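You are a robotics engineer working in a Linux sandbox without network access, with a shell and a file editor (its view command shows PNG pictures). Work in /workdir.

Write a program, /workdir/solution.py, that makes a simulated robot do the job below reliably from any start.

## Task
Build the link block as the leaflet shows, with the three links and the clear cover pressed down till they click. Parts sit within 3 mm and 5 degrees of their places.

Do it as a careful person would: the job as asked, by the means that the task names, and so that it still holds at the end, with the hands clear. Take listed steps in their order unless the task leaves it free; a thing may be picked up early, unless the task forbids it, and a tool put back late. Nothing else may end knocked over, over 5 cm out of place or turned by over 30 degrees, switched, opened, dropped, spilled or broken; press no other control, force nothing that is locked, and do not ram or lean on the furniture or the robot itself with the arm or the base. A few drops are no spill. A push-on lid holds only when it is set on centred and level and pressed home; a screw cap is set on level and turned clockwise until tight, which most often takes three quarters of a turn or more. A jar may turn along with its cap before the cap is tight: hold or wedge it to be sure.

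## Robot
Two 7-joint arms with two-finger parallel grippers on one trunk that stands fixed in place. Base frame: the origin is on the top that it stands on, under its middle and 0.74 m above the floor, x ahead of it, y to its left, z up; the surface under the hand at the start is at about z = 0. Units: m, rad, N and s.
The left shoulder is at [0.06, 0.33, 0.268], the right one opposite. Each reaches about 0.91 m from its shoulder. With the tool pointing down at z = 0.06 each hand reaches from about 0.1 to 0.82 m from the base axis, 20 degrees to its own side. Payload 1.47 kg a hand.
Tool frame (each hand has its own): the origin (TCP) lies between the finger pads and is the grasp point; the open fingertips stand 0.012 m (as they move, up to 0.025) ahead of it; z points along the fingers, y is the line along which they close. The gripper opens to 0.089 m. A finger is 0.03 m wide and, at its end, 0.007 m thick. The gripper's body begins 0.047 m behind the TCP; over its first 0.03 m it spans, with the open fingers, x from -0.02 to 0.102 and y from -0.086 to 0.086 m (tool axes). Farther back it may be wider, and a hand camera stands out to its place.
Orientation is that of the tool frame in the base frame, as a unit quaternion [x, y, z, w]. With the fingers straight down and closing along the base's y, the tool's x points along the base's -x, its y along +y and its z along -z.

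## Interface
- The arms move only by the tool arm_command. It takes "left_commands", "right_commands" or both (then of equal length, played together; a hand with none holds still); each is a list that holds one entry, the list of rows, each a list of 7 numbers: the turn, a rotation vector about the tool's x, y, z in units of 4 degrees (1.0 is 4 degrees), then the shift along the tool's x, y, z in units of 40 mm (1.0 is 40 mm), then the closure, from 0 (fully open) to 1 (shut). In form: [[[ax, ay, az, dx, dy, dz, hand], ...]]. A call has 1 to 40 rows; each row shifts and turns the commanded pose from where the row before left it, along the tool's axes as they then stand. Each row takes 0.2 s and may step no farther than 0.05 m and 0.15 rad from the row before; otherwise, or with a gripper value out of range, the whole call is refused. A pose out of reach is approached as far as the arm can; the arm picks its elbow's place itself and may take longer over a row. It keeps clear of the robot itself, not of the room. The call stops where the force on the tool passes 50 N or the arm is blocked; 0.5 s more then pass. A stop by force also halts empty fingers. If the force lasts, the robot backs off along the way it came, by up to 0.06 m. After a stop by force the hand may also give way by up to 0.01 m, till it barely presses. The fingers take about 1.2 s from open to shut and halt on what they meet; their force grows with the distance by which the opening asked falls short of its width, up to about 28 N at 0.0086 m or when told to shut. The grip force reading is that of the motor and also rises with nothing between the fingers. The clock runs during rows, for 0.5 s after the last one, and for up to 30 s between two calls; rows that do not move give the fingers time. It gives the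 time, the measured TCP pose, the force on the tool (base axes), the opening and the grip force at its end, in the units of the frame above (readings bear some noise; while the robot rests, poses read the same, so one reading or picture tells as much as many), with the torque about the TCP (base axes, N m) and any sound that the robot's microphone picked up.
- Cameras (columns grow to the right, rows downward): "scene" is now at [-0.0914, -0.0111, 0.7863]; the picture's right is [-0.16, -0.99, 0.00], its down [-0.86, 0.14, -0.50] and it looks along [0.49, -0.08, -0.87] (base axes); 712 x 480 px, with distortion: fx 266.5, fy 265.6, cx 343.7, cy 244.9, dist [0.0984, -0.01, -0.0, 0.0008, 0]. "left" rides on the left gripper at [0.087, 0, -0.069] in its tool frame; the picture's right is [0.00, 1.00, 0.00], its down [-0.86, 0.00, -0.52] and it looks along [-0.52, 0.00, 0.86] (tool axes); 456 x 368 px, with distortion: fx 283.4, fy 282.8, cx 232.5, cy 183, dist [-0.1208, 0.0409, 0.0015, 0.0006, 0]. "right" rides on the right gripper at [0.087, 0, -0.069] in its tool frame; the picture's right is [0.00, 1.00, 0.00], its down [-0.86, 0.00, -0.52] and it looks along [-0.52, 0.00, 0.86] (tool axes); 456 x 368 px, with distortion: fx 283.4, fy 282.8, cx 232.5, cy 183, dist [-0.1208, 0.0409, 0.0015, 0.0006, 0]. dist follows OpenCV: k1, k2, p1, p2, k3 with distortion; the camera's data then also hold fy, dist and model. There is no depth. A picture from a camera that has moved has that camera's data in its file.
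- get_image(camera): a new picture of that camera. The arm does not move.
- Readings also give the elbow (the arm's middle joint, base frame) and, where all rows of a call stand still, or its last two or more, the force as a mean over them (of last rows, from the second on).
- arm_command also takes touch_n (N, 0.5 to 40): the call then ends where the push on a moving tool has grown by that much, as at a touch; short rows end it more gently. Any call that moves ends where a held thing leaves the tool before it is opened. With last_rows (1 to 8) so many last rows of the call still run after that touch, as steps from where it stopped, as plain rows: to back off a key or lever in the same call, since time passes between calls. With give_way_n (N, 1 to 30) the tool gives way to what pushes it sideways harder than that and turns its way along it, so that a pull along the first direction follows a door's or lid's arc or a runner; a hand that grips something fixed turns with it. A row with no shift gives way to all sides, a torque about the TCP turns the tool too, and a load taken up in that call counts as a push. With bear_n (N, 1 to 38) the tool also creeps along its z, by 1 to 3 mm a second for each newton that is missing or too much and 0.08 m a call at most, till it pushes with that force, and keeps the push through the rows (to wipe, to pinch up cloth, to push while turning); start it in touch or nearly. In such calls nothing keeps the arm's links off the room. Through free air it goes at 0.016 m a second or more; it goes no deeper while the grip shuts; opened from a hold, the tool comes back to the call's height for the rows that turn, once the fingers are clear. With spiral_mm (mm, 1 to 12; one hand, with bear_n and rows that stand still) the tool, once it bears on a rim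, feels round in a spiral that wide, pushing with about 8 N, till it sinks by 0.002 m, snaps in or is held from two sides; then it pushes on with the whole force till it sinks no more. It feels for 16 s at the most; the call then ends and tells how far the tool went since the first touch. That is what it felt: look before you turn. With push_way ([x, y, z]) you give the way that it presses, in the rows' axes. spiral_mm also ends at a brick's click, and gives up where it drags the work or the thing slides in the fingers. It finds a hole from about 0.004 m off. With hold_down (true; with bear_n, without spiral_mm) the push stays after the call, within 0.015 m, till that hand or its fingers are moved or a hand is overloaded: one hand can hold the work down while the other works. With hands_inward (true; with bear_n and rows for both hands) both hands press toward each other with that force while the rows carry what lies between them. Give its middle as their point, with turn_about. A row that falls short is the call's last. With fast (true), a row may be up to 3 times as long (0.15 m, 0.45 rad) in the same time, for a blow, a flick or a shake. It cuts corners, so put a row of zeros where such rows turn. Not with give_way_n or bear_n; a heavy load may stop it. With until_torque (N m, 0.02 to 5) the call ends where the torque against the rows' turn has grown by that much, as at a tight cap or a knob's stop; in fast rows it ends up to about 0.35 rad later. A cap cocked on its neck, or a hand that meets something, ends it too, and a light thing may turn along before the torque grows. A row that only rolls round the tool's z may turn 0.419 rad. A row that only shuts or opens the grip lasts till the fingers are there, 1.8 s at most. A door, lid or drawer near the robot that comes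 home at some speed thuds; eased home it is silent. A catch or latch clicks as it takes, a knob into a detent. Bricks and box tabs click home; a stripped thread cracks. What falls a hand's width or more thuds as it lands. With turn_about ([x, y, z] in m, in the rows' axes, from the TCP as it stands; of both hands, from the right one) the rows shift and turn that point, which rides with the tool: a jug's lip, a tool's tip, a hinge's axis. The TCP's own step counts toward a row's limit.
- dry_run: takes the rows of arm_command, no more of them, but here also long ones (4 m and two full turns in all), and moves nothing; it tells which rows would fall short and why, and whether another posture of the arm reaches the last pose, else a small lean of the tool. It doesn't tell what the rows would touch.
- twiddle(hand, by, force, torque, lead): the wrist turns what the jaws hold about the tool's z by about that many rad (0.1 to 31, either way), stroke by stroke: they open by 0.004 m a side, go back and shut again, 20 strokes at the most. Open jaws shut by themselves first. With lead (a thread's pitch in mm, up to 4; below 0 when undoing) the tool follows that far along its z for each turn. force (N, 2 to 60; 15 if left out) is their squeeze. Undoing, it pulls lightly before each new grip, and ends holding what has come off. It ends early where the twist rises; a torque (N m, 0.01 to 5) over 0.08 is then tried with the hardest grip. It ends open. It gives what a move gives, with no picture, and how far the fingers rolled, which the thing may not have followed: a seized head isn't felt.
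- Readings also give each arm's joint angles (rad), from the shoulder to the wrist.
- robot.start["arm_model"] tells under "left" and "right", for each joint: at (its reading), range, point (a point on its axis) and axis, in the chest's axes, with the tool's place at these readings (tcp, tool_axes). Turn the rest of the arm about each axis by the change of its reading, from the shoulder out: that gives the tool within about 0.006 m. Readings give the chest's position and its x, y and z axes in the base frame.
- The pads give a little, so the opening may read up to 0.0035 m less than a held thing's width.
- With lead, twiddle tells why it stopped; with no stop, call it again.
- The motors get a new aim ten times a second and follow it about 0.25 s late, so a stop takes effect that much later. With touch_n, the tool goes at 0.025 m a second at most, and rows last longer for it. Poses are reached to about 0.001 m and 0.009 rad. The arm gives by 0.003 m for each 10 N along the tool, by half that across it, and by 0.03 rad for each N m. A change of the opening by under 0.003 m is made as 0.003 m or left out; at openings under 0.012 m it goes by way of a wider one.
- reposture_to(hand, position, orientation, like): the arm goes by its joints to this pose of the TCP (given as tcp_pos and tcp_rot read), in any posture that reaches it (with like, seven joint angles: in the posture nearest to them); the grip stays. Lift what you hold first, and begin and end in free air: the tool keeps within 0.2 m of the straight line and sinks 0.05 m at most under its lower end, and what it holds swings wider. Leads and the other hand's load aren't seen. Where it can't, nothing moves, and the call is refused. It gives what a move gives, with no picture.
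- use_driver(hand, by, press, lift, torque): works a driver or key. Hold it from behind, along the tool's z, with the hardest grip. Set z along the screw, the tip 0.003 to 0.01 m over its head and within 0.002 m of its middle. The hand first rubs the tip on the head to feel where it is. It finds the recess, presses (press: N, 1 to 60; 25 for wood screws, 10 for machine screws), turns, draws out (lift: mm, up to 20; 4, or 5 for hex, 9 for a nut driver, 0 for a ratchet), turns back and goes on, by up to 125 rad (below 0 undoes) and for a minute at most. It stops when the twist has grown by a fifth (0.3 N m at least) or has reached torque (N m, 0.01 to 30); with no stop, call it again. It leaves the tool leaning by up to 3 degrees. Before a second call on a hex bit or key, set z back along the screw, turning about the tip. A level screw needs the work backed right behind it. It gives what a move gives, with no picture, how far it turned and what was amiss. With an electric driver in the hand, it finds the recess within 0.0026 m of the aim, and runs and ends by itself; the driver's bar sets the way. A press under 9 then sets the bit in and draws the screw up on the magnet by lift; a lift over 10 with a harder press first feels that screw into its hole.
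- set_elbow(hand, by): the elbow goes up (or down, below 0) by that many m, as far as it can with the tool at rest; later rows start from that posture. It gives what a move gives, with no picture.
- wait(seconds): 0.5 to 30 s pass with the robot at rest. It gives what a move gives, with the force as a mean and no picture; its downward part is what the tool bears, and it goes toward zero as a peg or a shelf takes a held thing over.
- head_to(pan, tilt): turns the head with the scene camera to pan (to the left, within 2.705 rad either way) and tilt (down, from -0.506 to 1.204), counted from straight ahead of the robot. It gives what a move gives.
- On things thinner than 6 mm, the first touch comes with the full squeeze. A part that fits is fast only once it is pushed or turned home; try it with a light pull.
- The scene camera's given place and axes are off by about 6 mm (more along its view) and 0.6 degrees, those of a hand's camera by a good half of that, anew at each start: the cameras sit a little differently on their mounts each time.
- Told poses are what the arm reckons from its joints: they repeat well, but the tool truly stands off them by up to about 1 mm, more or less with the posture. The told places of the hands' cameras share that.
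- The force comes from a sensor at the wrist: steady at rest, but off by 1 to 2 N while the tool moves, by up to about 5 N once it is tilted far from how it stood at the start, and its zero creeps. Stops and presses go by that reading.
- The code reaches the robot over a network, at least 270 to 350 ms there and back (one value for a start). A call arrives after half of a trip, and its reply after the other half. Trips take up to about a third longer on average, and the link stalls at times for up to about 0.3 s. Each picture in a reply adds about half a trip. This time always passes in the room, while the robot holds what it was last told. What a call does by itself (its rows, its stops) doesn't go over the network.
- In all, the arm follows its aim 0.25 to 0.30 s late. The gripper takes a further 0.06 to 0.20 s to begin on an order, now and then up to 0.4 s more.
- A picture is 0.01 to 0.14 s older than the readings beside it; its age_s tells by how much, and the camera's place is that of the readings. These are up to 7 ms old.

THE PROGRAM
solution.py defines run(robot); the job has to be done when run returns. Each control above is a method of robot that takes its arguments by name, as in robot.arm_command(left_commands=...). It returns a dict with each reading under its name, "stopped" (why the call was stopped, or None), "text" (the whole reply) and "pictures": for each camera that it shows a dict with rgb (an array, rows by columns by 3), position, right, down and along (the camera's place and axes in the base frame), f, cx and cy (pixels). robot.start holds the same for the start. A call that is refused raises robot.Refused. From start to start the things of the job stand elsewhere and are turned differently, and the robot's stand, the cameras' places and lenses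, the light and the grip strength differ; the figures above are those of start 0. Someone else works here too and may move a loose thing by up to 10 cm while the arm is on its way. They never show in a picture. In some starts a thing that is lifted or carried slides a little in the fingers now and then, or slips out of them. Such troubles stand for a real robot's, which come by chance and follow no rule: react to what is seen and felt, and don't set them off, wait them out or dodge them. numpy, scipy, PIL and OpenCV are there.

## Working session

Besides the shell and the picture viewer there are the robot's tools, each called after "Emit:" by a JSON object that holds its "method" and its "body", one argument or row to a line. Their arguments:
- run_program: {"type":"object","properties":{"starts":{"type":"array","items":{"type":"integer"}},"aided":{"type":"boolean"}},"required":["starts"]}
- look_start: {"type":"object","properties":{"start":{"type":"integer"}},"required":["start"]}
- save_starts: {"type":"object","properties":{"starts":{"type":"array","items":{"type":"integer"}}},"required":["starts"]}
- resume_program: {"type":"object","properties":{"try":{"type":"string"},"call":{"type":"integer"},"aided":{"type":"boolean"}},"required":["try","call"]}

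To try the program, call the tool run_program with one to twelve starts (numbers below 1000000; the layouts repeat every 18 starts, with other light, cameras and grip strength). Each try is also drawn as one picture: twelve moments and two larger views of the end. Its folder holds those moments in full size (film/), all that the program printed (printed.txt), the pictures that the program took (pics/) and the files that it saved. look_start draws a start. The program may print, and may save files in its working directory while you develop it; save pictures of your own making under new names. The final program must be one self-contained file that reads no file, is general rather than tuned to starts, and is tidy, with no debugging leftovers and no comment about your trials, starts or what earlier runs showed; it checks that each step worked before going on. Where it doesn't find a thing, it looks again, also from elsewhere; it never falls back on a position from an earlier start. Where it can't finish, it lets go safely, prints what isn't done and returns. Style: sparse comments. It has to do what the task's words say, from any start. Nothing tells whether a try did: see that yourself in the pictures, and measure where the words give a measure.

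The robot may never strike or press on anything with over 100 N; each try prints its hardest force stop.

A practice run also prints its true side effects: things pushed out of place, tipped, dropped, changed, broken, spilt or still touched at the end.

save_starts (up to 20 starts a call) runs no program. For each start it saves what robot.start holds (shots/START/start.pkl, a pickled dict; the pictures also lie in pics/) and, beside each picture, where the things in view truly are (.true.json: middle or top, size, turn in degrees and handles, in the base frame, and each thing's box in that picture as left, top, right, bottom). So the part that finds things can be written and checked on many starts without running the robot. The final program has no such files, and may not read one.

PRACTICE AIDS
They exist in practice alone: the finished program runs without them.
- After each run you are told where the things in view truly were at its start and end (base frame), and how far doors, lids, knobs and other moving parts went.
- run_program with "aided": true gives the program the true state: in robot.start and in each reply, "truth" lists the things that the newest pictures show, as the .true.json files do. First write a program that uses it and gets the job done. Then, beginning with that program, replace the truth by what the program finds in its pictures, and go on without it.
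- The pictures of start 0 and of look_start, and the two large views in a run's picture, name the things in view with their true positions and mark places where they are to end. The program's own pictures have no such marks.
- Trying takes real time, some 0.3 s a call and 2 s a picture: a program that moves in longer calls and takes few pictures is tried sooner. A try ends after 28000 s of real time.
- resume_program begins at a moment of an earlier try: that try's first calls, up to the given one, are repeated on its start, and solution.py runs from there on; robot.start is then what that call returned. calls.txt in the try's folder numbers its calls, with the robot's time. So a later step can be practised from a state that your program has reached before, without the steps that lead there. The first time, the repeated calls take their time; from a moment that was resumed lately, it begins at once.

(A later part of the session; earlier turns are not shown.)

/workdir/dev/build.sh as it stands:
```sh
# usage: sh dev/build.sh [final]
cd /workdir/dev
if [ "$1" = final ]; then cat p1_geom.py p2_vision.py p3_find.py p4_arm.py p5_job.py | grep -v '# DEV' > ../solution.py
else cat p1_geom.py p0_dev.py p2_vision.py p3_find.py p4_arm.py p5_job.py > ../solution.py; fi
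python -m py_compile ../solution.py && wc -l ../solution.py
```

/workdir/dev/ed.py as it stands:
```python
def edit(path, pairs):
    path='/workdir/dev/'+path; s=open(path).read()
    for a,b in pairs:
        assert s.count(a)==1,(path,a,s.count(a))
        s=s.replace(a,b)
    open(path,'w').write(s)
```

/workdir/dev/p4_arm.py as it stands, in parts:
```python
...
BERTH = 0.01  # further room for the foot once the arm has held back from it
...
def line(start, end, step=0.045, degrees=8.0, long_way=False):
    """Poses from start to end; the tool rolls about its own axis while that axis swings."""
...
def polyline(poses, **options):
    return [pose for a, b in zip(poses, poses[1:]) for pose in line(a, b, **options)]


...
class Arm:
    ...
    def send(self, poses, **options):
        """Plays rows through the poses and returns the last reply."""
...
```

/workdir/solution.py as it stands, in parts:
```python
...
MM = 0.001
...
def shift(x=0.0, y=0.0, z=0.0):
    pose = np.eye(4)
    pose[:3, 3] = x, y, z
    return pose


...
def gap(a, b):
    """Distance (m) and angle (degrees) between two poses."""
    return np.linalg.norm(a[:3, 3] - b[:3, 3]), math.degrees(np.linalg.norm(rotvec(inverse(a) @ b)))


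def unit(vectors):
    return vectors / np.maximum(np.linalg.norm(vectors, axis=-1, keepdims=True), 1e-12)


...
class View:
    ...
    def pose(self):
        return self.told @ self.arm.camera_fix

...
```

```bash
cd /workdir; sed -n 451,900p dev/p5_job.py
```

```text
            for arm, grip in itertools.product(self.arms, grips_for(part.kind)):
                tool = part.pose @ grip.pose
                cost = (grip.cost + tightness(arm, [backed(tool, STANDOFF), tool], grip.opening, blocks)
                        + 2 * self.tries[arm, grip] + 8 * max(0.0, -arm.side * tool[1, 3] - 0.03)
                        + 0.5 * np.linalg.norm(tool[:2, 3] - arm.foot))
                options.append((cost, (arm, part, grip)))
        onward_cost = functools.cache(lambda arm, grip, kind: self.onward_cost(arm, grip, kind, seat))

        def extra(arm, part, grip):
            tool = part.pose @ grip.pose
            cost = arm.effort([backed(tool, STANDOFF), tool, raised(tool, 0.045)], self.blocks(part), grip.opening)
            return cost if cost == math.inf else cost + onward_cost(arm, grip, part.kind)

        return cheapest(options, extra)

    def drag_way(self, part, seat):
        """The arm and the tool's path that draw the part, with the fingertips on it, to where it can be taken."""
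        blocks, start = self.blocks(part), part.pose
        core = apply(start, (0, 0, 0.027) if part.kind is LINK else part.kind.middle)
        outer = max(apply(start, part.kind.corners), key=lambda point: math.dist(point[:2], self.nearest(part).foot))
        faces, tools = part.block[part.block[:, 2] > 0.05], []
        leans = (0, 0), (-20, 0), (20, 0), (-35, 0), (35, 0), (0, -30), (0, 30), (0, -42), (0, 42)
        for arm, share, yaw, (lean, heel) in itertools.product(self.arms, (0, 0.7), range(0, 360, 45), leans):
            spot = core + share * (outer - core)
            top = spot + UP * (-(faces[:, :3] @ spot + faces[:, 3]) / faces[:, 2]).min()
            lowest = 0.015 * np.sign(lean), 0.007 * np.sign(heel), fingertip(0)
            tool = pointing_down(top, yaw, lean) @ turn("x", heel) @ inverse(shift(*lowest))
            tools.append((abs(lean + heel) / 25 + 5 * share + 2 * self.tries[arm, yaw], arm, yaw, tool))
        options = []
        for distance, bearing in itertools.product((0.04, 0.07, 0.11), range(0, 360, 30)):
            way = distance * turn("z", bearing)[:3, 0]
            course = [raised(shift(*way * t) @ start, 0.004) for t in np.linspace(0, 1, 12)]
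            rooms = clearance(carried(course, part.kind.filling), blocks, -1.0)
            if rooms.min() > max(-0.008, min(0.0, rooms[0]) - MM) and on_table(core + way):
                part.pose = shift(*way) @ start
                fallen = toppled(part.kind, part.pose)
                if part.kind is not COVER and clearance(carried([fallen], part.kind.filling), blocks, -1.0)[0] > 0:
                    part.pose = fallen
                cost = self.choose([part], seat)[0] + 15 * distance + 0.5 * self.tries[bearing]
                part.pose = start
                options += [(cost + extra, (arm, [backed(tool, STANDOFF), tool, shift(*way) @ tool], yaw, bearing))
                            for extra, arm, yaw, tool in tools]
        return cheapest(options, lambda arm, path, *_: path_cost(arm, path, 0.0, blocks))[1]

    def neighbours(self, parts):
        """The other loose parts that may be in the fingers' way to these, the nearest first."""
        def room(other):
            return min((clearance(carried([part.pose], part.kind.filling), np.array([other.block]), -1.0)[0]
                        for part in parts), default=math.inf)
        return sorted((other for other in self.loose if other not in parts and room(other) < 0.05), key=room)

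    # Handling

    def take(self, arm, part, grip):
        """Picks the part up, or first looks at it closely if it is in doubt."""
        if part.doubtful and arm not in part.views:
            return self.examine(arm, part)
        note('take', part.kind.name, arm.name, grip.tag, (part.middle * 1000).round())  # DEV
        self.park(arm.other)
        self.tries[arm, grip] += 1
        tool = part.pose @ grip.pose
        arm.set_width(grip.opening)
        arm.travel(backed(tool, STANDOFF), self.blocks(), [tool, raised(tool, 0.045)])
        part.doubtful = True
        self.check_part(part, part.views.get(arm, []) + [arm.look()])
        self.disturbed |= bool(self.fitted) and self.off_base(part.middle) < 0.01
        self.close_on(arm, part, grip)
        self.loose.remove(part)
        arm.move(raised(arm.aim, 0.045))
        self.withdraw(arm)
        arm.check_hold()
        self.tries[arm, grip] -= 1

    def drag(self, arm, path, yaw, bearing):
        above, tool, end = path
        self.tries.update([(arm, yaw), bearing])
        note('drag', arm.name, tool[:3, 3] * 1000, end[:3, 3] * 1000, tool[:3, 2].round(2).tolist())  # DEV
        self.park(arm.other)
        arm.set_width(0.0)
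        arm.travel(above, self.blocks(), [tool, end])
        self.stale = True
        if arm.feel(4, raised(tool, 0.003), raised(tool, -0.008)):
            arm.press(4, 0, line(arm.aim, end @ inverse(tool) @ arm.aim, 0.004))
        arm.move(backed(raised(arm.pose, 0.005), 0.04))

    def close_on(self, arm, part, grip):
        tool = part.pose @ grip.pose
        arm.move(backed(tool, 0.035))
        if arm.feel(7, tool):
            arm.move(backed(arm.aim, 0.04))
            raise Trouble(f"a finger met something beside the {part.kind.name}")
        arm.set_width(0.0)
        note('  grip', 'w %.1f' % (arm.width * 1000), delta(tool, arm.pose, tool), arm.force)  # DEV
        if not -0.0018 < arm.width - grip.width < 0.0022:
            arm.set_width(grip.opening)
            arm.move(backed(arm.aim, 0.04))
            raise Trouble(f"the fingers did not close right on the {part.kind.name}")
        arm.held, arm.grip, arm.misses = Thing(part.kind, pinched(grip, part.pose, arm.pose, part.kind)), grip, 0

    def let_go(self, arm, room):
        arm.held = None
        arm.set_width(min(arm.grip.width + room, FULL_WIDTH))

    def hand_over(self, giver, seat):
        """Passes the part to the other hand, which takes it from its top; tells whether there was a way."""
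        taker, kind = giver.other, giver.held.kind
        giver.misses += 1
        blocks, options = self.blocks(), []
        for grip in partners(kind, giver.grip):
            cost = grip.cost + self.seat_way(taker, grip, seat)[0]
            for x, y, z in itertools.product((0.36, 0.3), (-0.15, 0, 0.15), (0.14, 0.2, 0.3)):
                place = 8 * (0.36 - x) + 2 * abs(y) + 6 * z + 2 * ramp(self.off_base((x, y, z)), 0.08, 0)
                options += [(cost + place + extra, (grip, meeting))
                            for extra, meeting in meetings(giver, giver.held.pose @ grip.pose, (x, y, z))]

        def effort(grip, meeting):
            tool = meeting @ giver.held.pose @ grip.pose
            hands = (giver, meeting, giver.width), (taker, tool, grip.opening)
            if min(clearance(carried([pose], hand_spheres(width)), blocks)[0] for _, pose, width in hands) < 0.03:
                return math.inf
            return sum(arm.effort([pose, backed(pose, STANDOFF)], blocks, width, False) for arm, pose, width in hands)

        for _ in range(6):
            cost, choice = cheapest(options, effort)
            if not choice:
                break
            options = [option for option in options if option[1] is not choice]
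            grip, meeting = choice
            note('meeting', 'cost %.2f' % cost, 'grip', grip.tag, meeting[:3, 3] * 1000, meeting[:3, 2].round(2).tolist())  # DEV
            try:
                giver.travel(meeting, blocks, [backed(meeting, STANDOFF)])
                giver.check_hold()
                (part,) = giver.load()
                tool = part.pose @ grip.pose
                taker.set_width(grip.opening)
                taker.travel(backed(tool, STANDOFF), blocks, [tool])
            except NoWay:
                self.park(taker)
                continue
            slid = [shift(*way * slide) @ part.pose for way in (-UP, giver.pose[:3, 2]) for slide in (0.004, 0.008)]
            pose = best_fit(kind, [part.pose, *slid], [taker.look(), giver.look()], (1.5, 1.5, 1.5, 1, 1, 1), ())[1]
            note('  offered', delta(part.pose, pose, tool))  # DEV
            self.close_on(taker, Thing(kind, pose), grip)
            self.let_go(giver, 0.012)
            giver.move(backed(giver.aim, STANDOFF))
            return True
        return False

    def resting_way(self, arm, held, grip):
        """The cost of setting the part on a free spot, upright if it can be, and the tool's pose there."""
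        kind, blocks = held.kind, self.blocks()
        spots = [(*board.pose[:2, 3], 0.018) for board in self.furniture if board.kind is BOARD and kind is COVER]
        spots += [(x, y, 0.0) for x in np.arange(0.22, 0.46, 0.055) for y in np.arange(-0.35, 0.41, 0.05)]
        tilts = [turn("x", 0), turn("x", 90), turn("x", -90)] if kind is COVER else [
            turn("x", 0), turn("y", 90), turn("y", -90), turn("x", 90), turn("x", -90), turn("x", 180)]
        for rank, tilt in enumerate(tilts):
            rest = resting(kind, tilt)
            if (rest @ inverse(held.pose))[2, 2] > (-0.45 if arm.held else -0.55):
                continue
            options = []
            for spot, yaw in itertools.product(spots, range(0, 360, 45)):
                pose = flat(*spot, yaw) @ rest
                room = clearance(carried([raised(pose, 0.016)], kind.filling), blocks, -1.0)[0]
                if room > 0.0135:
                    tool = pose @ inverse(held.pose)
                    cost = (3 * abs(spot[1] - 0.6 * arm.foot[1]) + 3 * abs(spot[0] - 0.32)
                            + (not spot[2] if kind is COVER else 30 * max(0.0, 0.05 - room)))
                    options.append((cost, ([raised(tool, 0.04), tool, backed(tool, STANDOFF)],)))
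            cost, choice = cheapest(options, lambda path: path_cost(arm, path, grip.opening, blocks))
            if choice:
                return cost + 3 * bool(rank), choice[0][1]
        return math.inf, None

    def check_swing(self, arm):
        """Measures how far the cover has swung about its knob between the fingers."""
        knob = apply(arm.held.pose, KNOB.middle)
        starts = [turned(arm.pose, knob, turn("y", angle)) @ arm.held.pose for angle in range(-48, 49, 4)]
        score, pose = best_fit(COVER, starts, [arm.look()], (1, 1, 1, 1.5, 1.5, 1.5), (), support)
        note('  swing', delta(arm.pose @ arm.held.pose, pose, arm.pose), round(score, 2))  # DEV
        if score > 0.4:
            arm.held.pose = inverse(arm.pose) @ pose

    def set_down(self, arm):
        self.park(arm.other)
        swings = arm.held.kind is COVER and arm.grip.width > 0.02
        for _ in range(1 + swings):
            if swings:
                self.check_swing(arm)
            tool = self.resting_way(arm, arm.held, arm.grip)[1]
            if tool is None:
                raise Trouble(f"there is no free spot for the {arm.held.kind.name}")
            note('set down', arm.name, tool[:3, 3] * 1000, tool[:3, 2].round(2).tolist())  # DEV
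            arm.travel(raised(tool, 0.04), self.blocks(), [tool, backed(tool, STANDOFF)])
            arm.check_hold()
        self.tries[arm, arm.grip] += 0.5
        arm.feel(5, raised(tool, -0.006))
        arm.check_hold()
        note('  touch %.1f' % (1000 * (arm.pose[2, 3] - tool[2, 3])))  # DEV
        if arm.held.kind is COVER and arm.pose[2, 3] > tool[2, 3] + 0.004:
            arm.press(6)
            note('  press %.1f' % (1000 * (arm.pose[2, 3] - tool[2, 3])))  # DEV
        self.loose.append(Thing(arm.held.kind, tool @ arm.held.pose))
        self.let_go(arm, 0.016)
        arm.feel(3, tool)
        arm.move(backed(arm.aim, STANDOFF))

    def clicked(self):
        return any("snap" in arm.heard for arm in self.arms)

    def feel_for_slot(self, arm):
        """Tilts the barrier on the rim, slides its low corner across till it drops into the slot and then along
        till the other corner follows; tells whether it sank."""
        across, along = self.base.pose[:3, :2].T * (-1) ** arm.misses
        start = (arm.pose @ arm.held.pose)[:3, 3] - BARRIER.high[1] * along
        corner = apply(inverse(arm.pose), start)

        def tilted(degrees):
            return turned(arm.aim, corner, spin(across @ arm.aim[:3, :3] * math.radians(degrees)))

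        def sunk():
            return start[2] - apply(arm.pose, corner)[2]

        def slide(way, steps, depth):
            for step in steps:
                if sunk() < depth: note('   corner', (apply(arm.pose, corner) - start) @ np.array([across, along, UP]).T * 1000, arm.force @ np.array([across, along, UP]).T, '%.3f' % (arm.torque @ across))  # DEV
                if sunk() < depth:
                    arm.press(4, 3, line(arm.aim, shift(*1.2 * MM * step * way) @ arm.aim, 0.6 * MM))
            return sunk() >= depth

        arm.press(4, 3, polyline([arm.aim, tilted(5), shift(*0.007 * along) @ tilted(5)], step=MM, degrees=1))
        if not (slide(across, [1] * 2 + [-1] * 5 + [1] * 7 + [-1] * 4, 0.0025) and slide(-along, [1] * 14, 0.009)):
            return False
        arm.press(4, 2, line(arm.aim, tilted(-5), degrees=1))
        note('   level', (apply(arm.pose, corner) - start) @ np.array([across, along, UP]).T * 1000, arm.force @ np.array([across, along, UP]).T, '%.3f' % (arm.torque @ across))  # DEV
        return True

    def feel_for_click(self, arm, above, push):
        """Presses the link down at other places along its forks, first the way that it pushes back."""
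        along = self.base.pose[:3, 1] * math.copysign(MM, arm.force @ self.base.pose[:3, 1])
        for offset in (3.2, -3.2, 6.4, -6.4, 0):
            if not self.clicked():
                arm.move(raised(arm.pose, 0.004))
                arm.feel(10, shift(*offset * along) @ above)
                arm.press(push, 8)
                arm.check_hold()
                note('  again', offset, delta(above, arm.pose, self.base.pose), arm.force, arm.heard)  # DEV

    def insert(self, arm, seat):
        """Brings the held part to its seat, presses it home and lets go; tells whether it went in."""
        kind = arm.held.kind
        rim, hover, push = RIM[kind], self.hover(seat), 22 if kind in CLICKING else 14

        def height():
            return (arm.pose @ arm.held.pose)[2, 3] - seat[2, 3]

        def tool(over):
            return raised(self.base.pose @ seat @ inverse(arm.held.pose), over)

        def on_rim():
            return height() > rim - 0.005 and not self.clicked()

        arm.misses += 1
        self.park(arm.other)
        arm.travel(tool(hover), self.blocks(), [tool(0)])
        if DROP(kind, seat): arm.move(raised(shift(*DROP.rng.normal(0, DROP.sigma, 2)) @ arm.aim, 0.01) @ spin(DROP.rng.normal(0, 0.15, 3))); arm.set_width(0.05); arm.width = 0; note('DROPPED')  # DEV
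        if kind is LINK and CFG.get('link_err'): arm.held.pose = arm.held.pose @ shift(y=CFG['link_err'].pop(0) * MM)  # DEV
        arm.check_hold()
        self.check_base(arm.look())
        if kind in (LINK, BARRIER) and arm.misses > 1:
            self.check_load(arm)
            self.park(arm.other)
        arm.move(tool(hover - 0.004))
        if not arm.feel(6, tool(rim + 0.006)):
            note('  above', delta(tool(rim + 0.006), arm.pose))  # DEV
            arm.feel(10, tool(rim + 0.003), tool(-0.004))
        arm.check_hold()
        note('  touch %.1f' % (1000 * height()), delta(tool(0), arm.pose), arm.force)  # DEV
        blocked = height() > rim + 0.012 or kind is BARRIER and on_rim() and not self.feel_for_slot(arm)
        if not blocked and (kind in CLICKING or height() > 0.002):
            arm.press(push)
            note('  press %.1f' % (1000 * height()), arm.force, arm.heard)  # DEV
            if on_rim() and kind is not BARRIER:
                arm.press(10, 1, spiral_mm=4)
                note('  spiral %.1f' % (1000 * height()), delta(tool(0), arm.pose))  # DEV
                arm.press(push)
                note('  press %.1f' % (1000 * height()), arm.force, arm.heard)  # DEV
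        if on_rim():
            arm.move(raised(arm.pose, hover - height()))
            return False
        if kind is LINK:
            self.feel_for_click(arm, tool(height() + 0.004), push)
        self.let_go(arm, 0.016 if kind is COVER else 0.008)
        above = raised(arm.pose, 0.05)
        arm.move(above, above @ shift(y=math.copysign(0.025, arm.side * above[1, 1])))
        return True

    def press_home(self, arm, kind, seat):
        """Presses on the part's top with the fingertips until it clicks."""
        self.check_base(arm.look())
        part = Thing(kind, self.base.pose @ seat)
        tools = [part.pose @ grip.pose for grip in grips((0, 0, kind.high[2] / MM), -Z, X, 0, (0,))]
        tool = min(tools, key=lambda pose: gap(arm.pose, pose)[1])
        arm.set_width(0.0)
        arm.travel(raised(tool, 0.02), np.array([*self.blocks(), part.block]), [tool])
        if arm.feel(8, raised(tool, -0.006)):
            note('  fingertips', delta(tool, arm.pose))  # DEV
            for newtons in (26, 36):
                if not self.clicked():
                    arm.press(newtons, 8)
                    note('  press', delta(tool, arm.pose), arm.force, arm.heard)  # DEV
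        arm.move(raised(arm.pose, 0.05))
        if not self.clicked():
            raise Trouble(f"the {kind.name} did not click")

    def get_at(self, parts, seat):
        """Takes the next step toward holding one of the parts; tells whether there was one."""
        choice = self.choose(parts, seat)[1]
        for part in [] if choice else parts:
            if not part.views:
                self.examine(self.nearest(part), part)
                return True
            choice = self.choose([part], seat, narrow_grips)[1]
            if choice:
                break
            way = self.drag_way(part, seat)
            if way:
                self.drag(*way)
                return True
        if choice:
            self.take(*choice)
        return bool(choice)

    def fetch(self, step):
        """Goes for what lies on the base, else for a part for the step, else for what lies in the way to one."""
        wanted = [part for part in self.loose if part.kind is step.kind]
        for parts in (self.strays(), wanted, *([other] for other in self.neighbours(wanted))):
            if self.get_at(parts, step.pose if all(part.kind is step.kind for part in parts) else None):
                return
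        for arm in self.arms:
            arm.berth = 0.0
        raise Trouble(f"no {step.kind.name} is seen that can be taken")

    def advance(self, step):
        """Does the next thing toward filling the step's seat; tells whether it is filled."""
        arm, kind, seat = self.holder(), step.kind, step.pose
        if not arm:
            filled = self.adopt(step)
            if not filled and not self.stale:
                self.fetch(step)
            return filled
        wanted = arm.held.kind is kind and arm.misses < 3
        place = self.seat_way(arm, arm.grip, seat)[1] if wanted else None
        if place is None:
            if not (wanted and self.hand_over(arm, seat)):
                self.set_down(arm)
            return False
        if not self.insert(arm, place):
            return False
        if kind not in CLICKING:
            view = arm.look()
            self.check_base(view)
            return self.check_seated(step, [view])
        if not self.clicked():
            self.press_home(arm, kind, seat)
        return True

    def recover(self):
        for arm in self.arms:
            arm.aim = arm.pose
            with contextlib.suppress(Trouble):
                if arm.held:
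                    arm.set_width(0.0)
                    arm.check_hold()
            with contextlib.suppress(Trouble):
                self.withdraw(arm)
        for arm in self.arms:
            with contextlib.suppress(Trouble):
                self.park(arm)
                posture = np.append(arm.parked[:6], arm.joints[6])
                if (not arm.held and abs(posture - arm.joints).max() > 0.1
                        and arm.swing_ok(arm.joints, posture, self.blocks())):
                    arm.repose(posture)

    def tick_off(self, step):
        """Counts the step as done; parts that only stand in their seats are inspected before others cover them."""
        self.fitted.append(step)
        self.disturbed |= step.kind not in CLICKING and self.todo[0].kind in CLICKING
        for arm in self.arms:
            arm.heard, arm.berth = "", 0.0

    def build(self):
        """Fills the seats in their order, whatever state things are in."""
        rounds, troubles = collections.Counter(), collections.Counter()
        while self.todo and rounds[self.todo[0]] < 100 and troubles[self.todo[0]] < 14:
            step = self.todo[0]
            rounds[step] += 1
            try:
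                if self.stale:
                    self.survey()
                elif self.disturbed and (self.holder() or not self.strays()):
                    self.inspect()
                elif self.advance(step):
                    self.tick_off(step)
            except Exception as trouble:
                print(f"{step.kind.name}: {trouble}")
                note('TROUBLE', trouble, '' if isinstance(trouble, Trouble) else __import__('traceback').format_exc())  # DEV
                self.recover()
                troubles[step] += 1
                self.stale |= troubles[step] % 3 == 0 or not isinstance(trouble, NoWay)
                if step.kind in CLICKING and self.clicked() and not self.holder():
                    self.tick_off(step)

    def put_away(self, arm):
        """Leaves what the hand still holds on a free spot, or else on whatever is under it."""
        with contextlib.suppress(Trouble):
            self.set_down(arm)
        if arm.held:
            arm.feel(5, raised(arm.pose, -arm.pose[2, 3]))
            self.let_go(arm, 0.016)
            arm.move(backed(arm.aim, STANDOFF))

    def run(self):
        for arm in self.arms:
            with contextlib.suppress(Trouble):
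                arm.move(raised(arm.aim, max(0.01, 0.33 - arm.aim[2, 3])))
        self.fitted = STEPS[:CFG.get('fitted', 0)]  # DEV
        self.build()
        for arm in self.arms:
            with contextlib.suppress(Trouble):
                if arm.held:
                    self.put_away(arm)
                self.park(arm)
        missing = [step.kind.name for step in self.todo]
        print("Not fitted: " + ", ".join(missing) if missing else "The link block is built.")


def run(robot):
    robot = Logged(robot)  # DEV
    Job(robot).run()
```

```bash
cd /workdir; for f in p1_geom p2_vision p3_find p4_arm p5_job; do diff dev_bak040/$f.py dev/$f.py; done; cat dev/mc3.py; cat dev/t2.sh; cat dev/fake.py
```

```text
6a7
> BERTH = 0.01  # further room for the foot once the arm has held back from it
96a98
>         self.crowded, self.berth = False, 0.0
111c113
<         self.torque = np.array(reply[name + "_ft_torque"])
---
>         self.torque = np.array(reply[name + "_ft_torque"])  # DEV
179,180c181,182
<     def trunk_room(self, spheres):
<         """Room between spheres and both arms' feet and the camera mast."""
---
>     def trunk_room(self, spheres, berth=0.0):
>         """Room between spheres and both arms' feet and the camera mast; a berth widens the feet above their flange."""
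186c188
<         return np.min(rooms, 0).min(-1)
---
>         return (np.min(rooms, 0) - berth * ramp(abs(spheres[..., 2] - 0.07), 0.05, 0.04)).min(-1)
223a226,227
>         self.crowded = "meet the robot's body" in reply["text"]
>         self.berth = max(self.berth, BERTH * self.crowded)
230,232c234,237
<         if not reply["stopped"] and 2 * MM < gap(poses[-1], self.pose)[0] < 0.03:
<             reply = self.send(line(self.aim, poses[-1]))
<         if reply["stopped"] or gap(poses[-1], self.pose)[0] > 0.012:
---
>         goal = shift(*BERTH * self.crowded * unit(poses[-1][:2, 3] - self.foot)) @ poses[-1]
>         if not reply["stopped"] and 2 * MM < gap(goal, self.pose)[0] < (0.06 if self.crowded else 0.03):
>             reply = self.send(line(self.aim, goal))
>         if reply["stopped"] or gap(goal, self.pose)[0] > 0.012:
98c98
<     if rooms[0] < 0.0085 or rooms.min() < 0.0005 or arm.trunk_room(spheres).min() < 0:
---
>     if rooms[0] < 0.0085 or rooms.min() < 0.0005 or arm.trunk_room(spheres, arm.berth).min() < 0:
472c472,473
<         for arm, share, yaw, lean in itertools.product(self.arms, (0, 0.7), range(0, 360, 45), (0, -20, 20, -35, 35)):
---
>         leans = (0, 0), (-20, 0), (20, 0), (-35, 0), (35, 0), (0, -30), (0, 30), (0, -42), (0, 42)
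>         for arm, share, yaw, (lean, heel) in itertools.product(self.arms, (0, 0.7), range(0, 360, 45), leans):
475,476c476,478
<             tool = pointing_down(top, yaw, lean) @ shift(-0.015 * np.sign(lean), 0, -fingertip(0))
<             tools.append((abs(lean) / 25 + 5 * share + 2 * self.tries[arm, yaw], arm, yaw, tool))
---
>             lowest = 0.015 * np.sign(lean), 0.007 * np.sign(heel), fingertip(0)
>             tool = pointing_down(top, yaw, lean) @ turn("x", heel) @ inverse(shift(*lowest))
>             tools.append((abs(lean + heel) / 25 + 5 * share + 2 * self.tries[arm, yaw], arm, yaw, tool))
489c491
<                 options += [(cost + extra, (arm, [raised(tool, 0.045), tool, shift(*way) @ tool], yaw, bearing))
---
>                 options += [(cost + extra, (arm, [backed(tool, STANDOFF), tool, shift(*way) @ tool], yaw, bearing))
530c532
<         if arm.feel(4, raised(tool, -0.008)):
---
>         if arm.feel(4, raised(tool, 0.003), raised(tool, -0.008)):
532c534
<         arm.move(raised(arm.pose, 0.04))
---
>         arm.move(backed(raised(arm.pose, 0.005), 0.04))
786a789,790
>         for arm in self.arms:
>             arm.berth = 0.0
835c839
<             arm.heard = ""
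---
>             arm.heard, arm.berth = "", 0.0
exec(open('/workdir/dev/mc.py').read().rsplit('if __name__',1)[0])
def scene(seed):
    rng=np.random.default_rng(seed); n=int(rng.choice([1,2,3,6,9,11,14,16])) if seed else 6; k=5 if seed%4<3 else 8; kind=STEPS[k].kind
    f=Fake(n); j=FakeJob(Logged(f)); j.fake=f; j.T=T=things_of(n); j.used=[]; j.stale=False
    j.base=[t for t in T if t.kind is BASE][0]; j.furniture=[t for t in T if t.kind in(BOARD,LEAFLET)]
    later={s.kind for s in STEPS[k+1:]}; j.loose=[t for t in T if t.kind in later]; j.fitted=STEPS[:k]
    for t in j.loose: t.doubtful=False
    foot=j.arms[0].foot
    while True:
        r=rng.uniform(0.07,0.125); c=foot+r*turn('z',rng.uniform(-70,70))[:2,0]; yaw=rng.uniform(0,360)
        if not seed: c=np.array([0.142,0.367]); yaw=160
        p=flat(c[0],c[1],0,yaw)@resting(kind,turn('y',90)); sp=carried([raised(p,0.0025)],kind.filling)
        if clearance(sp,j.blocks(),-1)[0]>0 and j.arms[0].trunk_room(sp)[0]>-0.016 or not seed: break
    j.loose.append(Thing(kind,p,False))
    return j,f'{seed} L{n} {kind.name} at {(c*1000).round().tolist()} r {np.linalg.norm(c-foot)*1000:.0f} rel yaw {wrap(yaw-heading(c-foot)):.0f} foot {1000*j.arms[0].trunk_room(sp)[0]:.0f}'
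for seed in list(eval(sys.argv[2]))[int(sys.argv[1])::2]:
    _NOTES=open(f'notes_mc{sys.argv[1]}.txt','w')
    j,d=scene(seed); t=time.time()
    for a in j.arms: a.move(raised(a.aim,0.05)); j.park(a)
    try: ok=j.fit_one()
    except KeyboardInterrupt: ok=False
    builtins.print('OK  ' if ok and '-' not in j.used else 'FAIL',d,'cpu %.0f'%(time.time()-t),'shorts',getattr(j.fake,'shorts',0),' '.join(j.used)[:100],j.fake.bad[:1] or '',flush=True)
export OMP_NUM_THREADS=1; f=$1; shift; python $f 0 "$@" > /tmp/o0 2>&1 & python $f 1 "$@" > /tmp/o1 2>&1; wait; cat /tmp/o0 /tmp/o1
import os,sys,json,glob,time,pickle
os.makedirs('/workdir/tmp/fake',exist_ok=True); os.chdir('/workdir/tmp/fake')
SOL=os.environ.get('SOL','/workdir/solution.py'); exec(compile(open(SOL).read(),SOL,'exec'))
KINDS={'link block base':BASE,'black parts board':BOARD,'large fork terminal':TERMINAL,'copper link':LINK,'blue barrier':BARRIER,'clear cover':COVER,'link block leaflet':LEAFLET}
def layout(s):
    if os.path.exists('/workdir/dev/layouts.pkl'): return pickle.load(open('/workdir/dev/layouts.pkl','rb'))[s]
def make():
    out={}
    for s in range(18):
        T=[]
        for f in sorted(glob.glob(f'/workdir/shots/{s}/pics/*.true.json')):
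            j=json.load(open(f)); T+=j if isinstance(j,list) else j.get('things',j)
        for f in glob.glob('/workdir/runs/007*/data.pkl')+glob.glob('/workdir/runs/013*/data.pkl'):
            if int(f.split('start')[1].split('/')[0])%18==s: T+=pickle.load(open(f,'rb'))['truth']
        U=[]
        for t in T:
            if 'centre' in t and not any(t['name']==u['name'] and np.linalg.norm(np.subtract(t['centre'],u['centre']))<0.005 for u in U): U.append(t)
        out[s]=U
    pickle.dump(out,open('/workdir/dev/layouts.pkl','wb'))
def things_of(s,rng=None):
    out=[]
    for t in layout(s):
        if t['name'] not in KINDS: continue
        k=KINDS[t['name']]; tilt=t.get('tilt',0); yaw=t['yaw']
        if rng is not None and k in (TERMINAL,) : yaw=rng.uniform(0,360)
        R=np.eye(4) if tilt<10 else turn('y',tilt) if k is LINK else turn('x',tilt)
        out.append(Thing(k,flat(*t['centre'],yaw)@R@shift(*-k.middle)))
    return out
class Fake:
    class Refused(Exception): pass
    def __init__(s,n):
        s.start=pickle.load(open(f'/workdir/shots/{n}/start.pkl','rb')); s.t=0; s.grip=0
        s.A={h:Arm(s,h) for h in('left','right')}; s.swings=0; s.bad=[]
        for a in s.A.values(): a.pose=a.aim=a.chain(a.joints)[0][0]
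        s.start.update(s.reply())
    def reply(s):
        r=dict(stopped=None,text='',time_s=s.t)
        for h,a in s.A.items():
            P=a.chain(a.joints)[0][0]
            r.update({h+'_tcp_pos':P[:3,3].tolist(),h+'_tcp_rot':Rotation.from_matrix(P[:3,:3]).as_quat().tolist(),h+'_joint angles':a.joints.tolist(),h+'_gripper_width':a.width,h+'_ft_force':[0,0,0],h+'_ft_torque':[0,0,0]})
        return r
    def arm_command(s,left_commands=None,right_commands=None,**kw):
        a=s.A['left' if left_commands else 'right']
        s.short=0
        for row in (left_commands or right_commands)[0]:
            assert np.linalg.norm(row[3:6])*0.04<=0.05 and np.radians(np.linalg.norm(row[:3])*4)<=0.15
            a.aim=a.aim@shift(*np.array(row[3:6])*0.04)@spin(np.radians(np.array(row[:3])*4))
            h=carried([a.aim],hand_spheres(a.width))[0]; lim=0.075+0.01*ramp(h[:,2],0.022,0.032)*(h[:,2]<0.1)*(hand_spheres(a.width)[:,2]>-0.03)
            if ((np.linalg.norm(h[:,:2]-a.foot,axis=1)-h[:,3]<lim)&(h[:,2]<0.3)).any(): s.short=1
            if s.short:
                a.width=s.grip if row[6]==1 else FULL_WIDTH*(1-row[6]); continue
            j,ok=a.solve(a.aim,a.joints,8); a.joints=j[0]
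            if not ok[0] or a.slack(a.joints)<0: s.bad.append((_STATE['n'],a.name,a.joints.round(2).tolist()))
            a.width=s.grip if row[6]==1 else FULL_WIDTH*(1-row[6]); s.t+=0.2
        s.t+=0.9
        r=s.reply()
        if s.short:
            r['text']="would meet the robot's body"; P=a.chain(a.joints)[0][0]; s.shorts=getattr(s,'shorts',0)+1
            if gap(P,a.aim)[0]>0.006 and kw.get('touch_n')==7: s.grip=0
            a.aim=P; return r
        if 'bear_n' in kw: r['heard']='snap'; s.bore=1
        if 'touch_n' in kw and getattr(s,'touch',0): r['stopped']='touch'
        return r
    def reposture_to(s,hand,position,orientation,like):
        a=s.A[hand]; a.aim=shift(*position); a.aim[:3,:3]=Rotation.from_quat(orientation).as_matrix()
        s.t+=2+abs(a.joints-like).max(); a.joints=a.solve(a.aim,like,8)[0][0]; s.swings+=1
        return s.reply()
class FakeJob(Job):
    def survey(s):
        s.stale=False
        if s.base: return
        s.calibrated=True
        s.base=[t for t in s.T if t.kind is BASE][0]; s.furniture=[t for t in s.T if t.kind in(BOARD,LEAFLET)]; s.loose=[t for t in s.T if t.kind in RESTS]
        for t in s.loose: t.doubtful=t.kind is COVER
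        for arm in s.arms[::-1]:
            s.park(arm.other); n=len(s.look_around(arm,s.base.middle,0.13,heading(s.base.pose[:3,1])))
            if n<3: print('   few base views',arm.name,n)
    def check_part(s,*a): pass
    check_base=check_swing=check_part
    def check_seated(s,*a): return True
    def drag(s,arm,path,*a):
        p=min(s.loose,key=lambda t:np.linalg.norm(t.middle[:2]-path[1][:2,3])); s.used.append('drag'); s.fake.grip=0; s.fake.touch=True
        s.fake.bore=0
        try: Job.drag(s,arm,path,*a)
        finally: s.fake.touch=False
        if s.fake.bore: p.pose=path[2]@inverse(path[1])@p.pose
        else: s.used.append('short')
        if s.used.count('drag')>5: raise KeyboardInterrupt
    def close_on(s,arm,part,grip):
        s.fake.grip=grip.width; s.used.append(f'{part.kind.name[0]}{arm.name[0].upper()}:{grip.tag}'); Job.close_on(s,arm,part,grip)
    def advance(s,step):
        if not s.holder() and not any(t.kind is step.kind for t in s.loose): s.used.append('-'); return True
        return Job.advance(s,step)
    def tick_off(s,step):
        Job.tick_off(s,step)
        if getattr(s,'one',0): raise SystemExit
    def fit_one(s):
        s.one=1
        try: s.build()
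        except SystemExit: return True
        return False
    def neighbours(s,parts):
        s.nb=Job.neighbours(s,parts); return s.nb
    def fetch(s,step):
        try: Job.fetch(s,step)
        except Trouble as e:
            s.used.append('!'+str(e)[:12])
            if s.used.count('!'+str(e)[:12])>2: raise KeyboardInterrupt
            raise
import builtins
def print(*a,**k):
    if 'file' in k or not str(a[0]).startswith(('The link','Not fitted')): builtins.print(*a,**k)
import types
Arm.look=lambda s:types.SimpleNamespace(pose=s.pose@CAMERA_MOUNT,arm=s)
def HOOK(*a): return bool(os.environ.get("HOOK"))
def refine(*a,**k): pass
def support(*a,**k): return (1,1)
def identify(part,*a): return 2,part.pose
def quality(*a,**k): return 1
def best_fit(kind,starts,*a,**k): return (0 if k else 1),starts[2]
def go(n,seed=None):
    global _NOTES
    _NOTES=open(f'notes{n}.txt','w'); _STATE['n']=0
    f=Fake(n); j=FakeJob(Logged(f)); j.fake=f; j.T=things_of(n,None if seed is None else np.random.default_rng(seed+n)); j.used=[]
    t=time.time(); j.run()
    print(n,'cpu %.0f sim %.0f swings %d'%(time.time()-t,f.t,f.swings),'OK' if len(j.fitted)==12 else 'FAILED',' '.join(u for u in j.used if not re.match(r'[tlb].:T',u))[:150],f.bad[:2],flush=True)
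if __name__=='__main__':
    if not os.path.exists('/workdir/dev/layouts.pkl'): make()
    ns=eval(sys.argv[2]) if len(sys.argv)>2 else range(18)
    for n in list(ns)[int(sys.argv[1])::2]: go(n,int(sys.argv[3]) if len(sys.argv)>3 else None)
```

```bash
cd /workdir/dev; python - <<'E'
from ed import edit
edit('p4_arm.py',[('''        goal = shift(*BERTH * self.crowded * unit(poses[-1][:2, 3] - self.foot)) @ poses[-1]
        if not reply["stopped"] and 2 * MM < gap(goal, self.pose)[0] < (0.06 if self.crowded else 0.03):
            reply = self.send(line(self.aim, goal))
''','''        goal = poses[-1]
        if not reply["stopped"] and self.crowded and gap(goal, self.pose)[0] < 0.06:
            aside = shift(*BERTH * unit(self.pose[:2, 3] - self.foot))
            goal = aside @ goal
            reply = self.send(polyline([self.aim, aside @ self.aim, goal]))
        elif not reply["stopped"] and 2 * MM < gap(goal, self.pose)[0] < 0.03:
            reply = self.send(line(self.aim, goal))
''')])
E
cd /workdir; sh dev/build.sh; cp solution.py tmp/dev_new.py; cp tmp/final_041.py solution.py; export SOL=/workdir/tmp/dev_new.py; time sh dev/t2.sh dev/mc3.py "range(100)" > tmp/mc3_new2.txt; grep -c "^OK" tmp/mc3_new2.txt; grep "^FAIL" tmp/mc3_new2.txt; grep -c "did not get" tmp/mc3_new2.txt tmp/mc3_new.txt
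```

```text
2080 ../solution.py
95
FAIL 46 L9 terminal at [123.0, 291.0] r 74 rel yaw -104 foot -15 cpu 16 shorts 0 !no terminal  !no terminal  !no terminal  
FAIL 54 L3 terminal at [99.0, 397.0] r 77 rel yaw -84 foot -11 cpu 12 shorts 0 !no terminal  !no terminal  !no terminal  
FAIL 86 L16 terminal at [137.0, 352.0] r 80 rel yaw 118 foot -16 cpu 34 shorts 3 drag short !no terminal  drag short !no terminal  drag short !no terminal  
FAIL 92 L6 terminal at [153.0, 321.0] r 93 rel yaw -109 foot 1 cpu 5 shorts 0 !no terminal  !no terminal  !no terminal  
FAIL 97 L2 terminal at [128.0, 304.0] r 73 rel yaw -92 foot -14 cpu 8 shorts 0 !no terminal  !no terminal  !no terminal  
tmp/mc3_new2.txt:0
tmp/mc3_new.txt:0
real	3m49.039s
user	6m3.289s
sys	0m1.255s
```

```bash
cd /workdir; ls runs | tail -30; grep -h -o "[^.]*meet the robot's body[^.]*\.[^.]*\." runs/042*/log.txt runs/043*/log.txt 2>/dev/null | head -8; grep -c "meet the robot's body" runs/*/log.txt 2>/dev/null | grep -v ":0"
```

```text
030_start2028
030_start2029
030_start2030
030_start2031
030_start2032
030_start2033
038_start3013
038_start3016
039_start3026
039_start3027
040_start3013
040_start3016
040_start3045
040_start3058
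040_start3081
040_start3104
041_start4000
041_start4001
041_start4002
041_start4003
041_start4004
041_start4005
041_start4006
041_start4007
041_start4008
041_start4009
041_start4010
041_start4011
042_start4002
043_start3006
8] left hand out of reach, approached as far as the arm can: row 6 (row 6: the arm would meet the robot's body; short by 0.005 m and 0.
8] left hand out of reach, approached as far as the arm can: row 1 (row 1: the arm would meet the robot's body; short by 0.04 m and 0.
3] left hand out of reach, approached as far as the arm can: row 7 (row 7: the arm would meet the robot's body; short by 0.004 m and 0.
9] left hand out of reach, approached as far as the arm can: row 1 (row 1: the arm would meet the robot's body; short by 0.004 m and 0.
8] left hand out of reach, approached as far as the arm can: row 1 (row 1: the arm would meet the robot's body; short by 0.039 m and 0.
6] left hand out of reach, approached as far as the arm can: row 1 (row 1: the arm would meet the robot's body; short by 0.004 m and 0.
6] left hand out of reach, approached as far as the arm can: row 1 (row 1: the arm would meet the robot's body; short by 0.039 m and 0.
7] left hand out of reach, approached as far as the arm can: row 8 (row 8: the arm would meet the robot's body; short by 0.004 m and 0.
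runs/015_start56/log.txt:1
runs/015_start65/log.txt:1
runs/025_start119/log.txt:1
runs/040_start3045/log.txt:1
runs/040_start3081/log.txt:1
runs/042_start4002/log.txt:18
```

```bash
cd /workdir; for r in 015_start56 015_start65 025_start119 040_start3045 040_start3081; do echo == $r; grep -n -B1 -A2 "meet the robot's body" runs/$r/log.txt | cut -c1-520; done
```

```text
== 015_start56
170-170 arm_command {'left_commands': '1 rows sum [0.54, 0.0, 0.69, -0.02, 0.04, 0.64] c=0.64'} t=424.2 [168.8 270.   84. ] q[0.85, -0.48, 0.22, 2.98, -0.22, 1.23, -0.38] w=31.8 F[-0.5  0.1 -0.2] 
171:171 arm_command {'left_commands': '7 rows sum [0.0, 0.01, -0.03, -0.01, 0.0, 0.87] c=0.64', 'touch_n': 7} t=426.4 [168.4 287.8  60.9] q[0.82, -0.45, 0.21, 3.05, -0.27, 1.12, -0.37] w=31.8 F[-0.2 -0.6 -0.8] left hand out of reach, approached as far as the arm can: row 7 (row 7: the arm would meet the robot's body; short by 0.005 m and 0.0 rad)
172-172 arm_command {'left_commands': '1 rows sum [0.0, 0.0, 0.0, 0.0, 0.0, 0.0] c=1.00'} t=428.1 [168.3 287.7  61. ] q[0.82, -0.45, 0.21, 3.05, -0.27, 1.12, -0.37] w=16.3 F[-0.4 -0.6 -0.7] 
173-173 arm_command {'left_commands': '1 rows sum [0.0, 0.0, 0.0, -0.69, 0.0, -0.89] c=1.00'} t=429.2 [167.5 288.5 105.5] q[0.88, -0.65, 0.17, 3.01, -0.23, 1.36, -0.44] w=16.3 F[-0.7 -0.5 -0.9] 
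== 015_start65
121-121 arm_command {'left_commands': '1 rows sum [0.27, -0.0, 0.34, 0.01, 0.03, 0.62] c=0.64'} t=271.0 [163.4 409.2  83.5] q[-0.31, -0.3, -0.24, 2.84, -0.13, 1.27, -0.0] w=32.8 F[ 0.2 -0.4  0.1] 
122:122 arm_command {'left_commands': '7 rows sum [0.06, 0.04, 0.04, -0.02, -0.01, 0.86] c=0.64', 'touch_n': 7} t=273.3 [145.8 402.2  60. ] q[-0.32, -0.29, -0.25, 2.92, -0.15, 1.17, -0.01] w=32.8 F[-0.4 -0.4 -0.1] left hand out of reach, approached as far as the arm can: row 7 (row 7: the arm would meet the robot's body; short by 0.005 m and 0.0 rad)
123-123 arm_command {'left_commands': '1 rows sum [0.0, 0.0, 0.0, 0.0, 0.0, 0.0] c=1.00'} t=275.0 [145.8 402.2  60. ] q[-0.32, -0.29, -0.25, 2.92, -0.15, 1.17, -0.0] w=15.8 F[-0.1 -0.3  0. ] 
124-124 arm_command {'left_commands': '1 rows sum [0.0, 0.0, 0.0, -0.69, 0.0, -0.89] c=1.00'} t=276.2 [146.  402.  105.2] q[-0.33, -0.46, -0.23, 2.88, -0.15, 1.38, 0.0] w=15.8 F[ 0.  -0.3 -0.6] 
== 025_start119
145-145 arm_command {'left_commands': '1 rows sum [-0.2, -0.0, -0.25, -0.01, -0.03, 0.64] c=0.64'} t=348.4 [163.5 409.3  84.4] q[0.5, -0.6, -1.1, 2.82, -0.48, 1.41, 0.36] w=32.0 F[-0.1  0.3 -0.4] 
146:146 arm_command {'left_commands': '8 rows sum [-0.14, 0.0, -0.08, -0.01, -0.0, 0.88] c=0.64', 'touch_n': 7} t=350.8 [146.  402.2  60.6] q[0.48, -0.58, -1.16, 2.89, -0.54, 1.32, 0.37] w=32.0 F[-0.2  0.2 -0.2] left hand out of reach, approached as far as the arm can: row 8 (row 8: the arm would meet the robot's body; short by 0.004 m and 0.0 rad)
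147-147 arm_command {'left_commands': '1 rows sum [0.0, 0.0, 0.0, 0.0, 0.0, 0.0] c=1.00'} t=352.4 [146.  402.1  60.6] q[0.48, -0.58, -1.16, 2.89, -0.54, 1.32, 0.36] w=16.0 F[ 0.   0.4 -0.4] 
148-148 arm_command {'left_commands': '1 rows sum [0.0, 0.0, 0.0, -0.69, -0.01, -0.89] c=1.00'} t=353.4 [145.7 401.8 105.1] q[0.37, -0.74, -0.98, 2.85, -0.48, 1.53, 0.39] w=16.0 F[ 0.5  0.5 -1.5] 
== 040_start3045
120-120 arm_command {'left_commands': '1 rows sum [0.18, 0.0, 0.23, 0.01, 0.0, 0.62] c=0.64'} t=268.1 [167.  265.2  85.1] q[0.62, -0.52, 0.52, 2.97, -0.08, 1.22, -0.48] w=32.8 F[-0.4 -1.8 -0.1] 
121:121 arm_command {'left_commands': '8 rows sum [-0.07, 0.04, 0.03, 0.01, 0.0, 0.88] c=0.64', 'touch_n': 7} t=270.5 [166.8 283.4  58.7] q[0.58, -0.46, 0.51, 3.04, -0.12, 1.09, -0.47] w=32.8 F[-0.4 -1.8 -0.3] left hand out of reach, approached as far as the arm can: row 8 (row 8: the arm would meet the robot's body; short by 0.003 m and 0.0 rad)
122-122 arm_command {'left_commands': '1 rows sum [0.0, 0.0, 0.0, 0.0, 0.0, 0.0] c=1.00'} t=272.2 [166.8 283.3  58.8] q[0.58, -0.46, 0.51, 3.04, -0.12, 1.09, -0.47] w=16.5 F[-0.5 -1.9 -0.1] 
123-123 arm_command {'left_commands': '1 rows sum [0.0, 0.0, 0.0, -0.69, 0.01, -0.89] c=1.00'} t=273.3 [165.8 284.1 103.7] q[0.65, -0.67, 0.46, 3.01, -0.08, 1.32, -0.57] w=16.5 F[-0.3 -1.8 -1. ] 
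== 040_start3081
130-130 arm_command {'left_commands': '1 rows sum [-0.34, 0.0, 0.43, -0.02, -0.02, 0.61] c=0.64'} t=292.0 [166.4 264.5  84.5] q[0.95, -0.46, 0.14, 2.97, -0.25, 1.24, 2.8] w=32.8 F[0.7 0.4 0.5] 
131:131 arm_command {'left_commands': '7 rows sum [-0.05, -0.06, -0.03, -0.01, -0.0, 0.87] c=0.64', 'touch_n': 7} t=294.3 [166.6 283.6  59.6] q[0.91, -0.44, 0.13, 3.05, -0.3, 1.12, 2.82] w=32.8 F[0.3 0.3 0.6] left hand out of reach, approached as far as the arm can: row 7 (row 7: the arm would meet the robot's body; short by 0.003 m and 0.0 rad)
132-132 arm_command {'left_commands': '1 rows sum [0.0, 0.0, 0.0, 0.0, 0.0, 0.0] c=1.00'} t=295.9 [166.5 283.5  59.6] q[0.91, -0.44, 0.13, 3.05, -0.3, 1.12, 2.82] w=16.4 F[0.3 0.3 0.7] 
133-133 arm_command {'left_commands': '1 rows sum [0.0, 0.0, 0.0, 0.69, 0.0, -0.89] c=1.00'} t=297.0 [166.2 283.6 104. ] q[0.96, -0.64, 0.11, 3.01, -0.26, 1.36, 2.75] w=16.4 F[ 0.1 -0.1 -0.1] 
```

```bash
cd /workdir; export SOL=/workdir/tmp/dev_new.py; time sh dev/t2.sh dev/fake.py
```

```text
0 cpu 13 sim 490 swings 6 OK tL:S14+ lL:S62+ lL:S44+/30 lL:S62+ cR:T27-/55 cR:T27+ []
2 cpu 39 sim 478 swings 7 OK lL:S62- drag cL:T27+/-45 cL:T27+ []
4 cpu 13 sim 463 swings 8 OK lL:S62- lL:S62+ cR:T27-/45 cR:T27- []
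6 cpu 15 sim 468 swings 6 OK lR:S62- cR:T27+/-45 cR:T27+ []
8 cpu 12 sim 476 swings 10 OK lL:S62+ lL:S62+ cR:T27+/-45 cR:T27+ []
10 cpu 20 sim 475 swings 10 OK lL:S44- cR:B2+/35 cR:T27-/55 cR:T27- []
12 cpu 9 sim 376 swings 2 OK cR:T27+ []
14 cpu 18 sim 503 swings 6 OK lL:S62+/-30 lL:S44-/15 cR:B2+/45 cR:T27-/45 cR:T27+ []
16 cpu 13 sim 506 swings 17 OK lR:S62+/15 lR:S62+/-15 cR:T27+/-45 cR:T27+ []
1 cpu 11 sim 470 swings 10 OK lL:S62+ lL:S44+ cR:T27-/45 cR:T27+ []
3 cpu 17 sim 473 swings 9 OK lL:S62+/-30 cR:B2-/-35 cR:T27+/-45 cR:T27+ []
5 cpu 13 sim 431 swings 8 OK lL:S62- cR:T27-/55 cR:T27- []
7 cpu 13 sim 495 swings 6 OK lL:S62+ lL:S62+/15 cL:T27+/-45 cL:T27+ []
9 cpu 15 sim 486 swings 10 OK lL:B3-/-15 bR:S68-n[-4, 0, 29] cR:T27+/-45 cR:T27+ []
terminal: the fingers did not close right on the terminal
11 cpu 21 sim 510 swings 13 OK !the fingers  tL:S16+n[-12, 0, 30] lL:S62- cR:T27+/-45 cR:T27- []
13 cpu 19 sim 474 swings 5 OK lL:S44+ cR:B2+/35 cR:T27+/-55 cR:T27- []
15 cpu 11 sim 432 swings 5 OK lL:S62- lL:S44- cR:T27+/-45 cR:T27+ []
17 cpu 20 sim 465 swings 10 OK lL:S62+ cR:B2-/-35 cR:T27+/-55 cR:T27+ []
real	2m31.630s
user	4m49.657s
sys	0m0.360s
```

```bash
cd /workdir; sed -n 115,132p runs/041_start4002/calls.txt | cut -c1-200; cat dev/p0_dev.py
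```

```text
115 275.4 s arm_command
116 279.1 s arm_command
117 279.5 s get_image
118 281.6 s arm_command
119 283.9 s arm_command
120 285.6 s arm_command
121 286.8 s arm_command
122 287.6 s arm_command
123 288.7 s arm_command
124 291.2 s arm_command
125 292.6 s reposture_to
126 294.4 s reposture_to
127 299.5 s arm_command
128 299.9 s get_image
129 302.1 s arm_command
130 302.5 s get_image
131 310.4 s arm_command
132 310.8 s get_image


import pickle, re, time, sys
np.set_printoptions(precision=1, suppress=True, linewidth=250)
_NOTES = None
_STATE = dict(n=0, t=0.0)
def note(*a):
    global _NOTES
    if _NOTES is None: _NOTES = open('notes.txt', 'w')
    print('%d/%.0f' % (_STATE['n'], _STATE['t']), *[round(float(x), 2) if isinstance(x, np.floating) else x for x in a], file=_NOTES, flush=True)
def fixstr(F): return f'{F[:3,3]*1000} {np.round(np.degrees(rotvec(F)),2).tolist()}'
def delta(a, b, axes=np.eye(4)):
    R = axes[:3, :3]
    d = (b[:3, 3] - a[:3, 3]) @ R * 1000; r = np.degrees(rotvec(b @ inverse(a))) @ R
    return '(%.1f %.1f %.1f|%.1f %.1f %.1f)' % (*d, *r)
def tail(r): return ' | '.join(l for l in r['text'].split('\n') if l and not re.match(r'(left_|right_|chest|head|time_s|left joints|right joints)', l))[:300]
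class Logged:
    def __init__(self, robot):
        self._r, self.start, self.Refused = robot, robot.start, robot.Refused
        self._f = open('log.txt', 'w'); self._p = open('replies.pkl', 'wb'); self._h = 'left'
        pickle.dump(('start', {}, dict(robot.start)), self._p)
    def __getattr__(self, name):
        def call(**kw):
            short = {k: (f'{len(v[0])} rows sum {np.round(np.sum(v[0], 0)[:6], 2).tolist()} c={v[0][-1][6]:.2f}' if k.endswith('commands') else np.round(v, 2).tolist() if isinstance(v, list) else v) for k, v in kw.items()}
            _STATE['n'] += 1
            try: r = getattr(self._r, name)(**kw)
            except self.Refused as e:
                print(_STATE['n'], name, short, 'REFUSED', e, file=self._f, flush=True); pickle.dump((name, kw, str(e)), self._p); self._p.flush(); raise
            pickle.dump((name, kw, dict(r)), self._p); self._p.flush()
            _STATE['t'] = r.get('time_s', _STATE['t'])
            h = self._h = kw.get('hand') or ('left' if 'left_commands' in kw else 'right' if 'right_commands' in kw else self._h)
            st = f"t={r['time_s']:.1f} {np.array(r[h + '_tcp_pos']) * 1000} q{np.round(r[h + '_joint angles'], 2).tolist()} w={r[h + '_gripper_width'] * 1000:.1f} F{np.array(r[h + '_ft_force'])}" if 'left_tcp_pos' in r else ''
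            print(_STATE['n'], name, short, st, tail(r) if name != 'get_image' else '', file=self._f, flush=True)
            return r
        return call

import os
def HOOK(*starts): return any(os.getcwd().endswith('start%d' % n) for n in starts)

CFG = eval(open('/workdir/dev/cfg.py').read()) if '/runs/' in os.getcwd() else {}
def DROP(kind, seat):
    if not CFG.get('drops'): return False
    if not hasattr(DROP, 'rng'):
        DROP.rng = np.random.default_rng([int(x) for x in re.findall(r'\d+', os.getcwd())]); DROP.at = list(CFG['drops']); DROP.sigma = CFG.get('sigma', 0.012)
    i = next(i for i, s in enumerate(STEPS) if s.kind is kind and np.allclose(s.pose[:3, 3], seat[:3, 3]))
    if i in DROP.at: DROP.at.remove(i); return True
def DUMP(part, views, job):
    if '/runs/' in os.getcwd():
        with open('exam.pkl', 'ab') as f: pickle.dump(dict(n=_STATE['n'], kind=part.kind.name, pose=part.pose, views=[v.n for v in views], known=[(t.kind.name, t.pose) for t in job.things(part)], fitted=len(job.fitted), base=job.base.pose), f)
```

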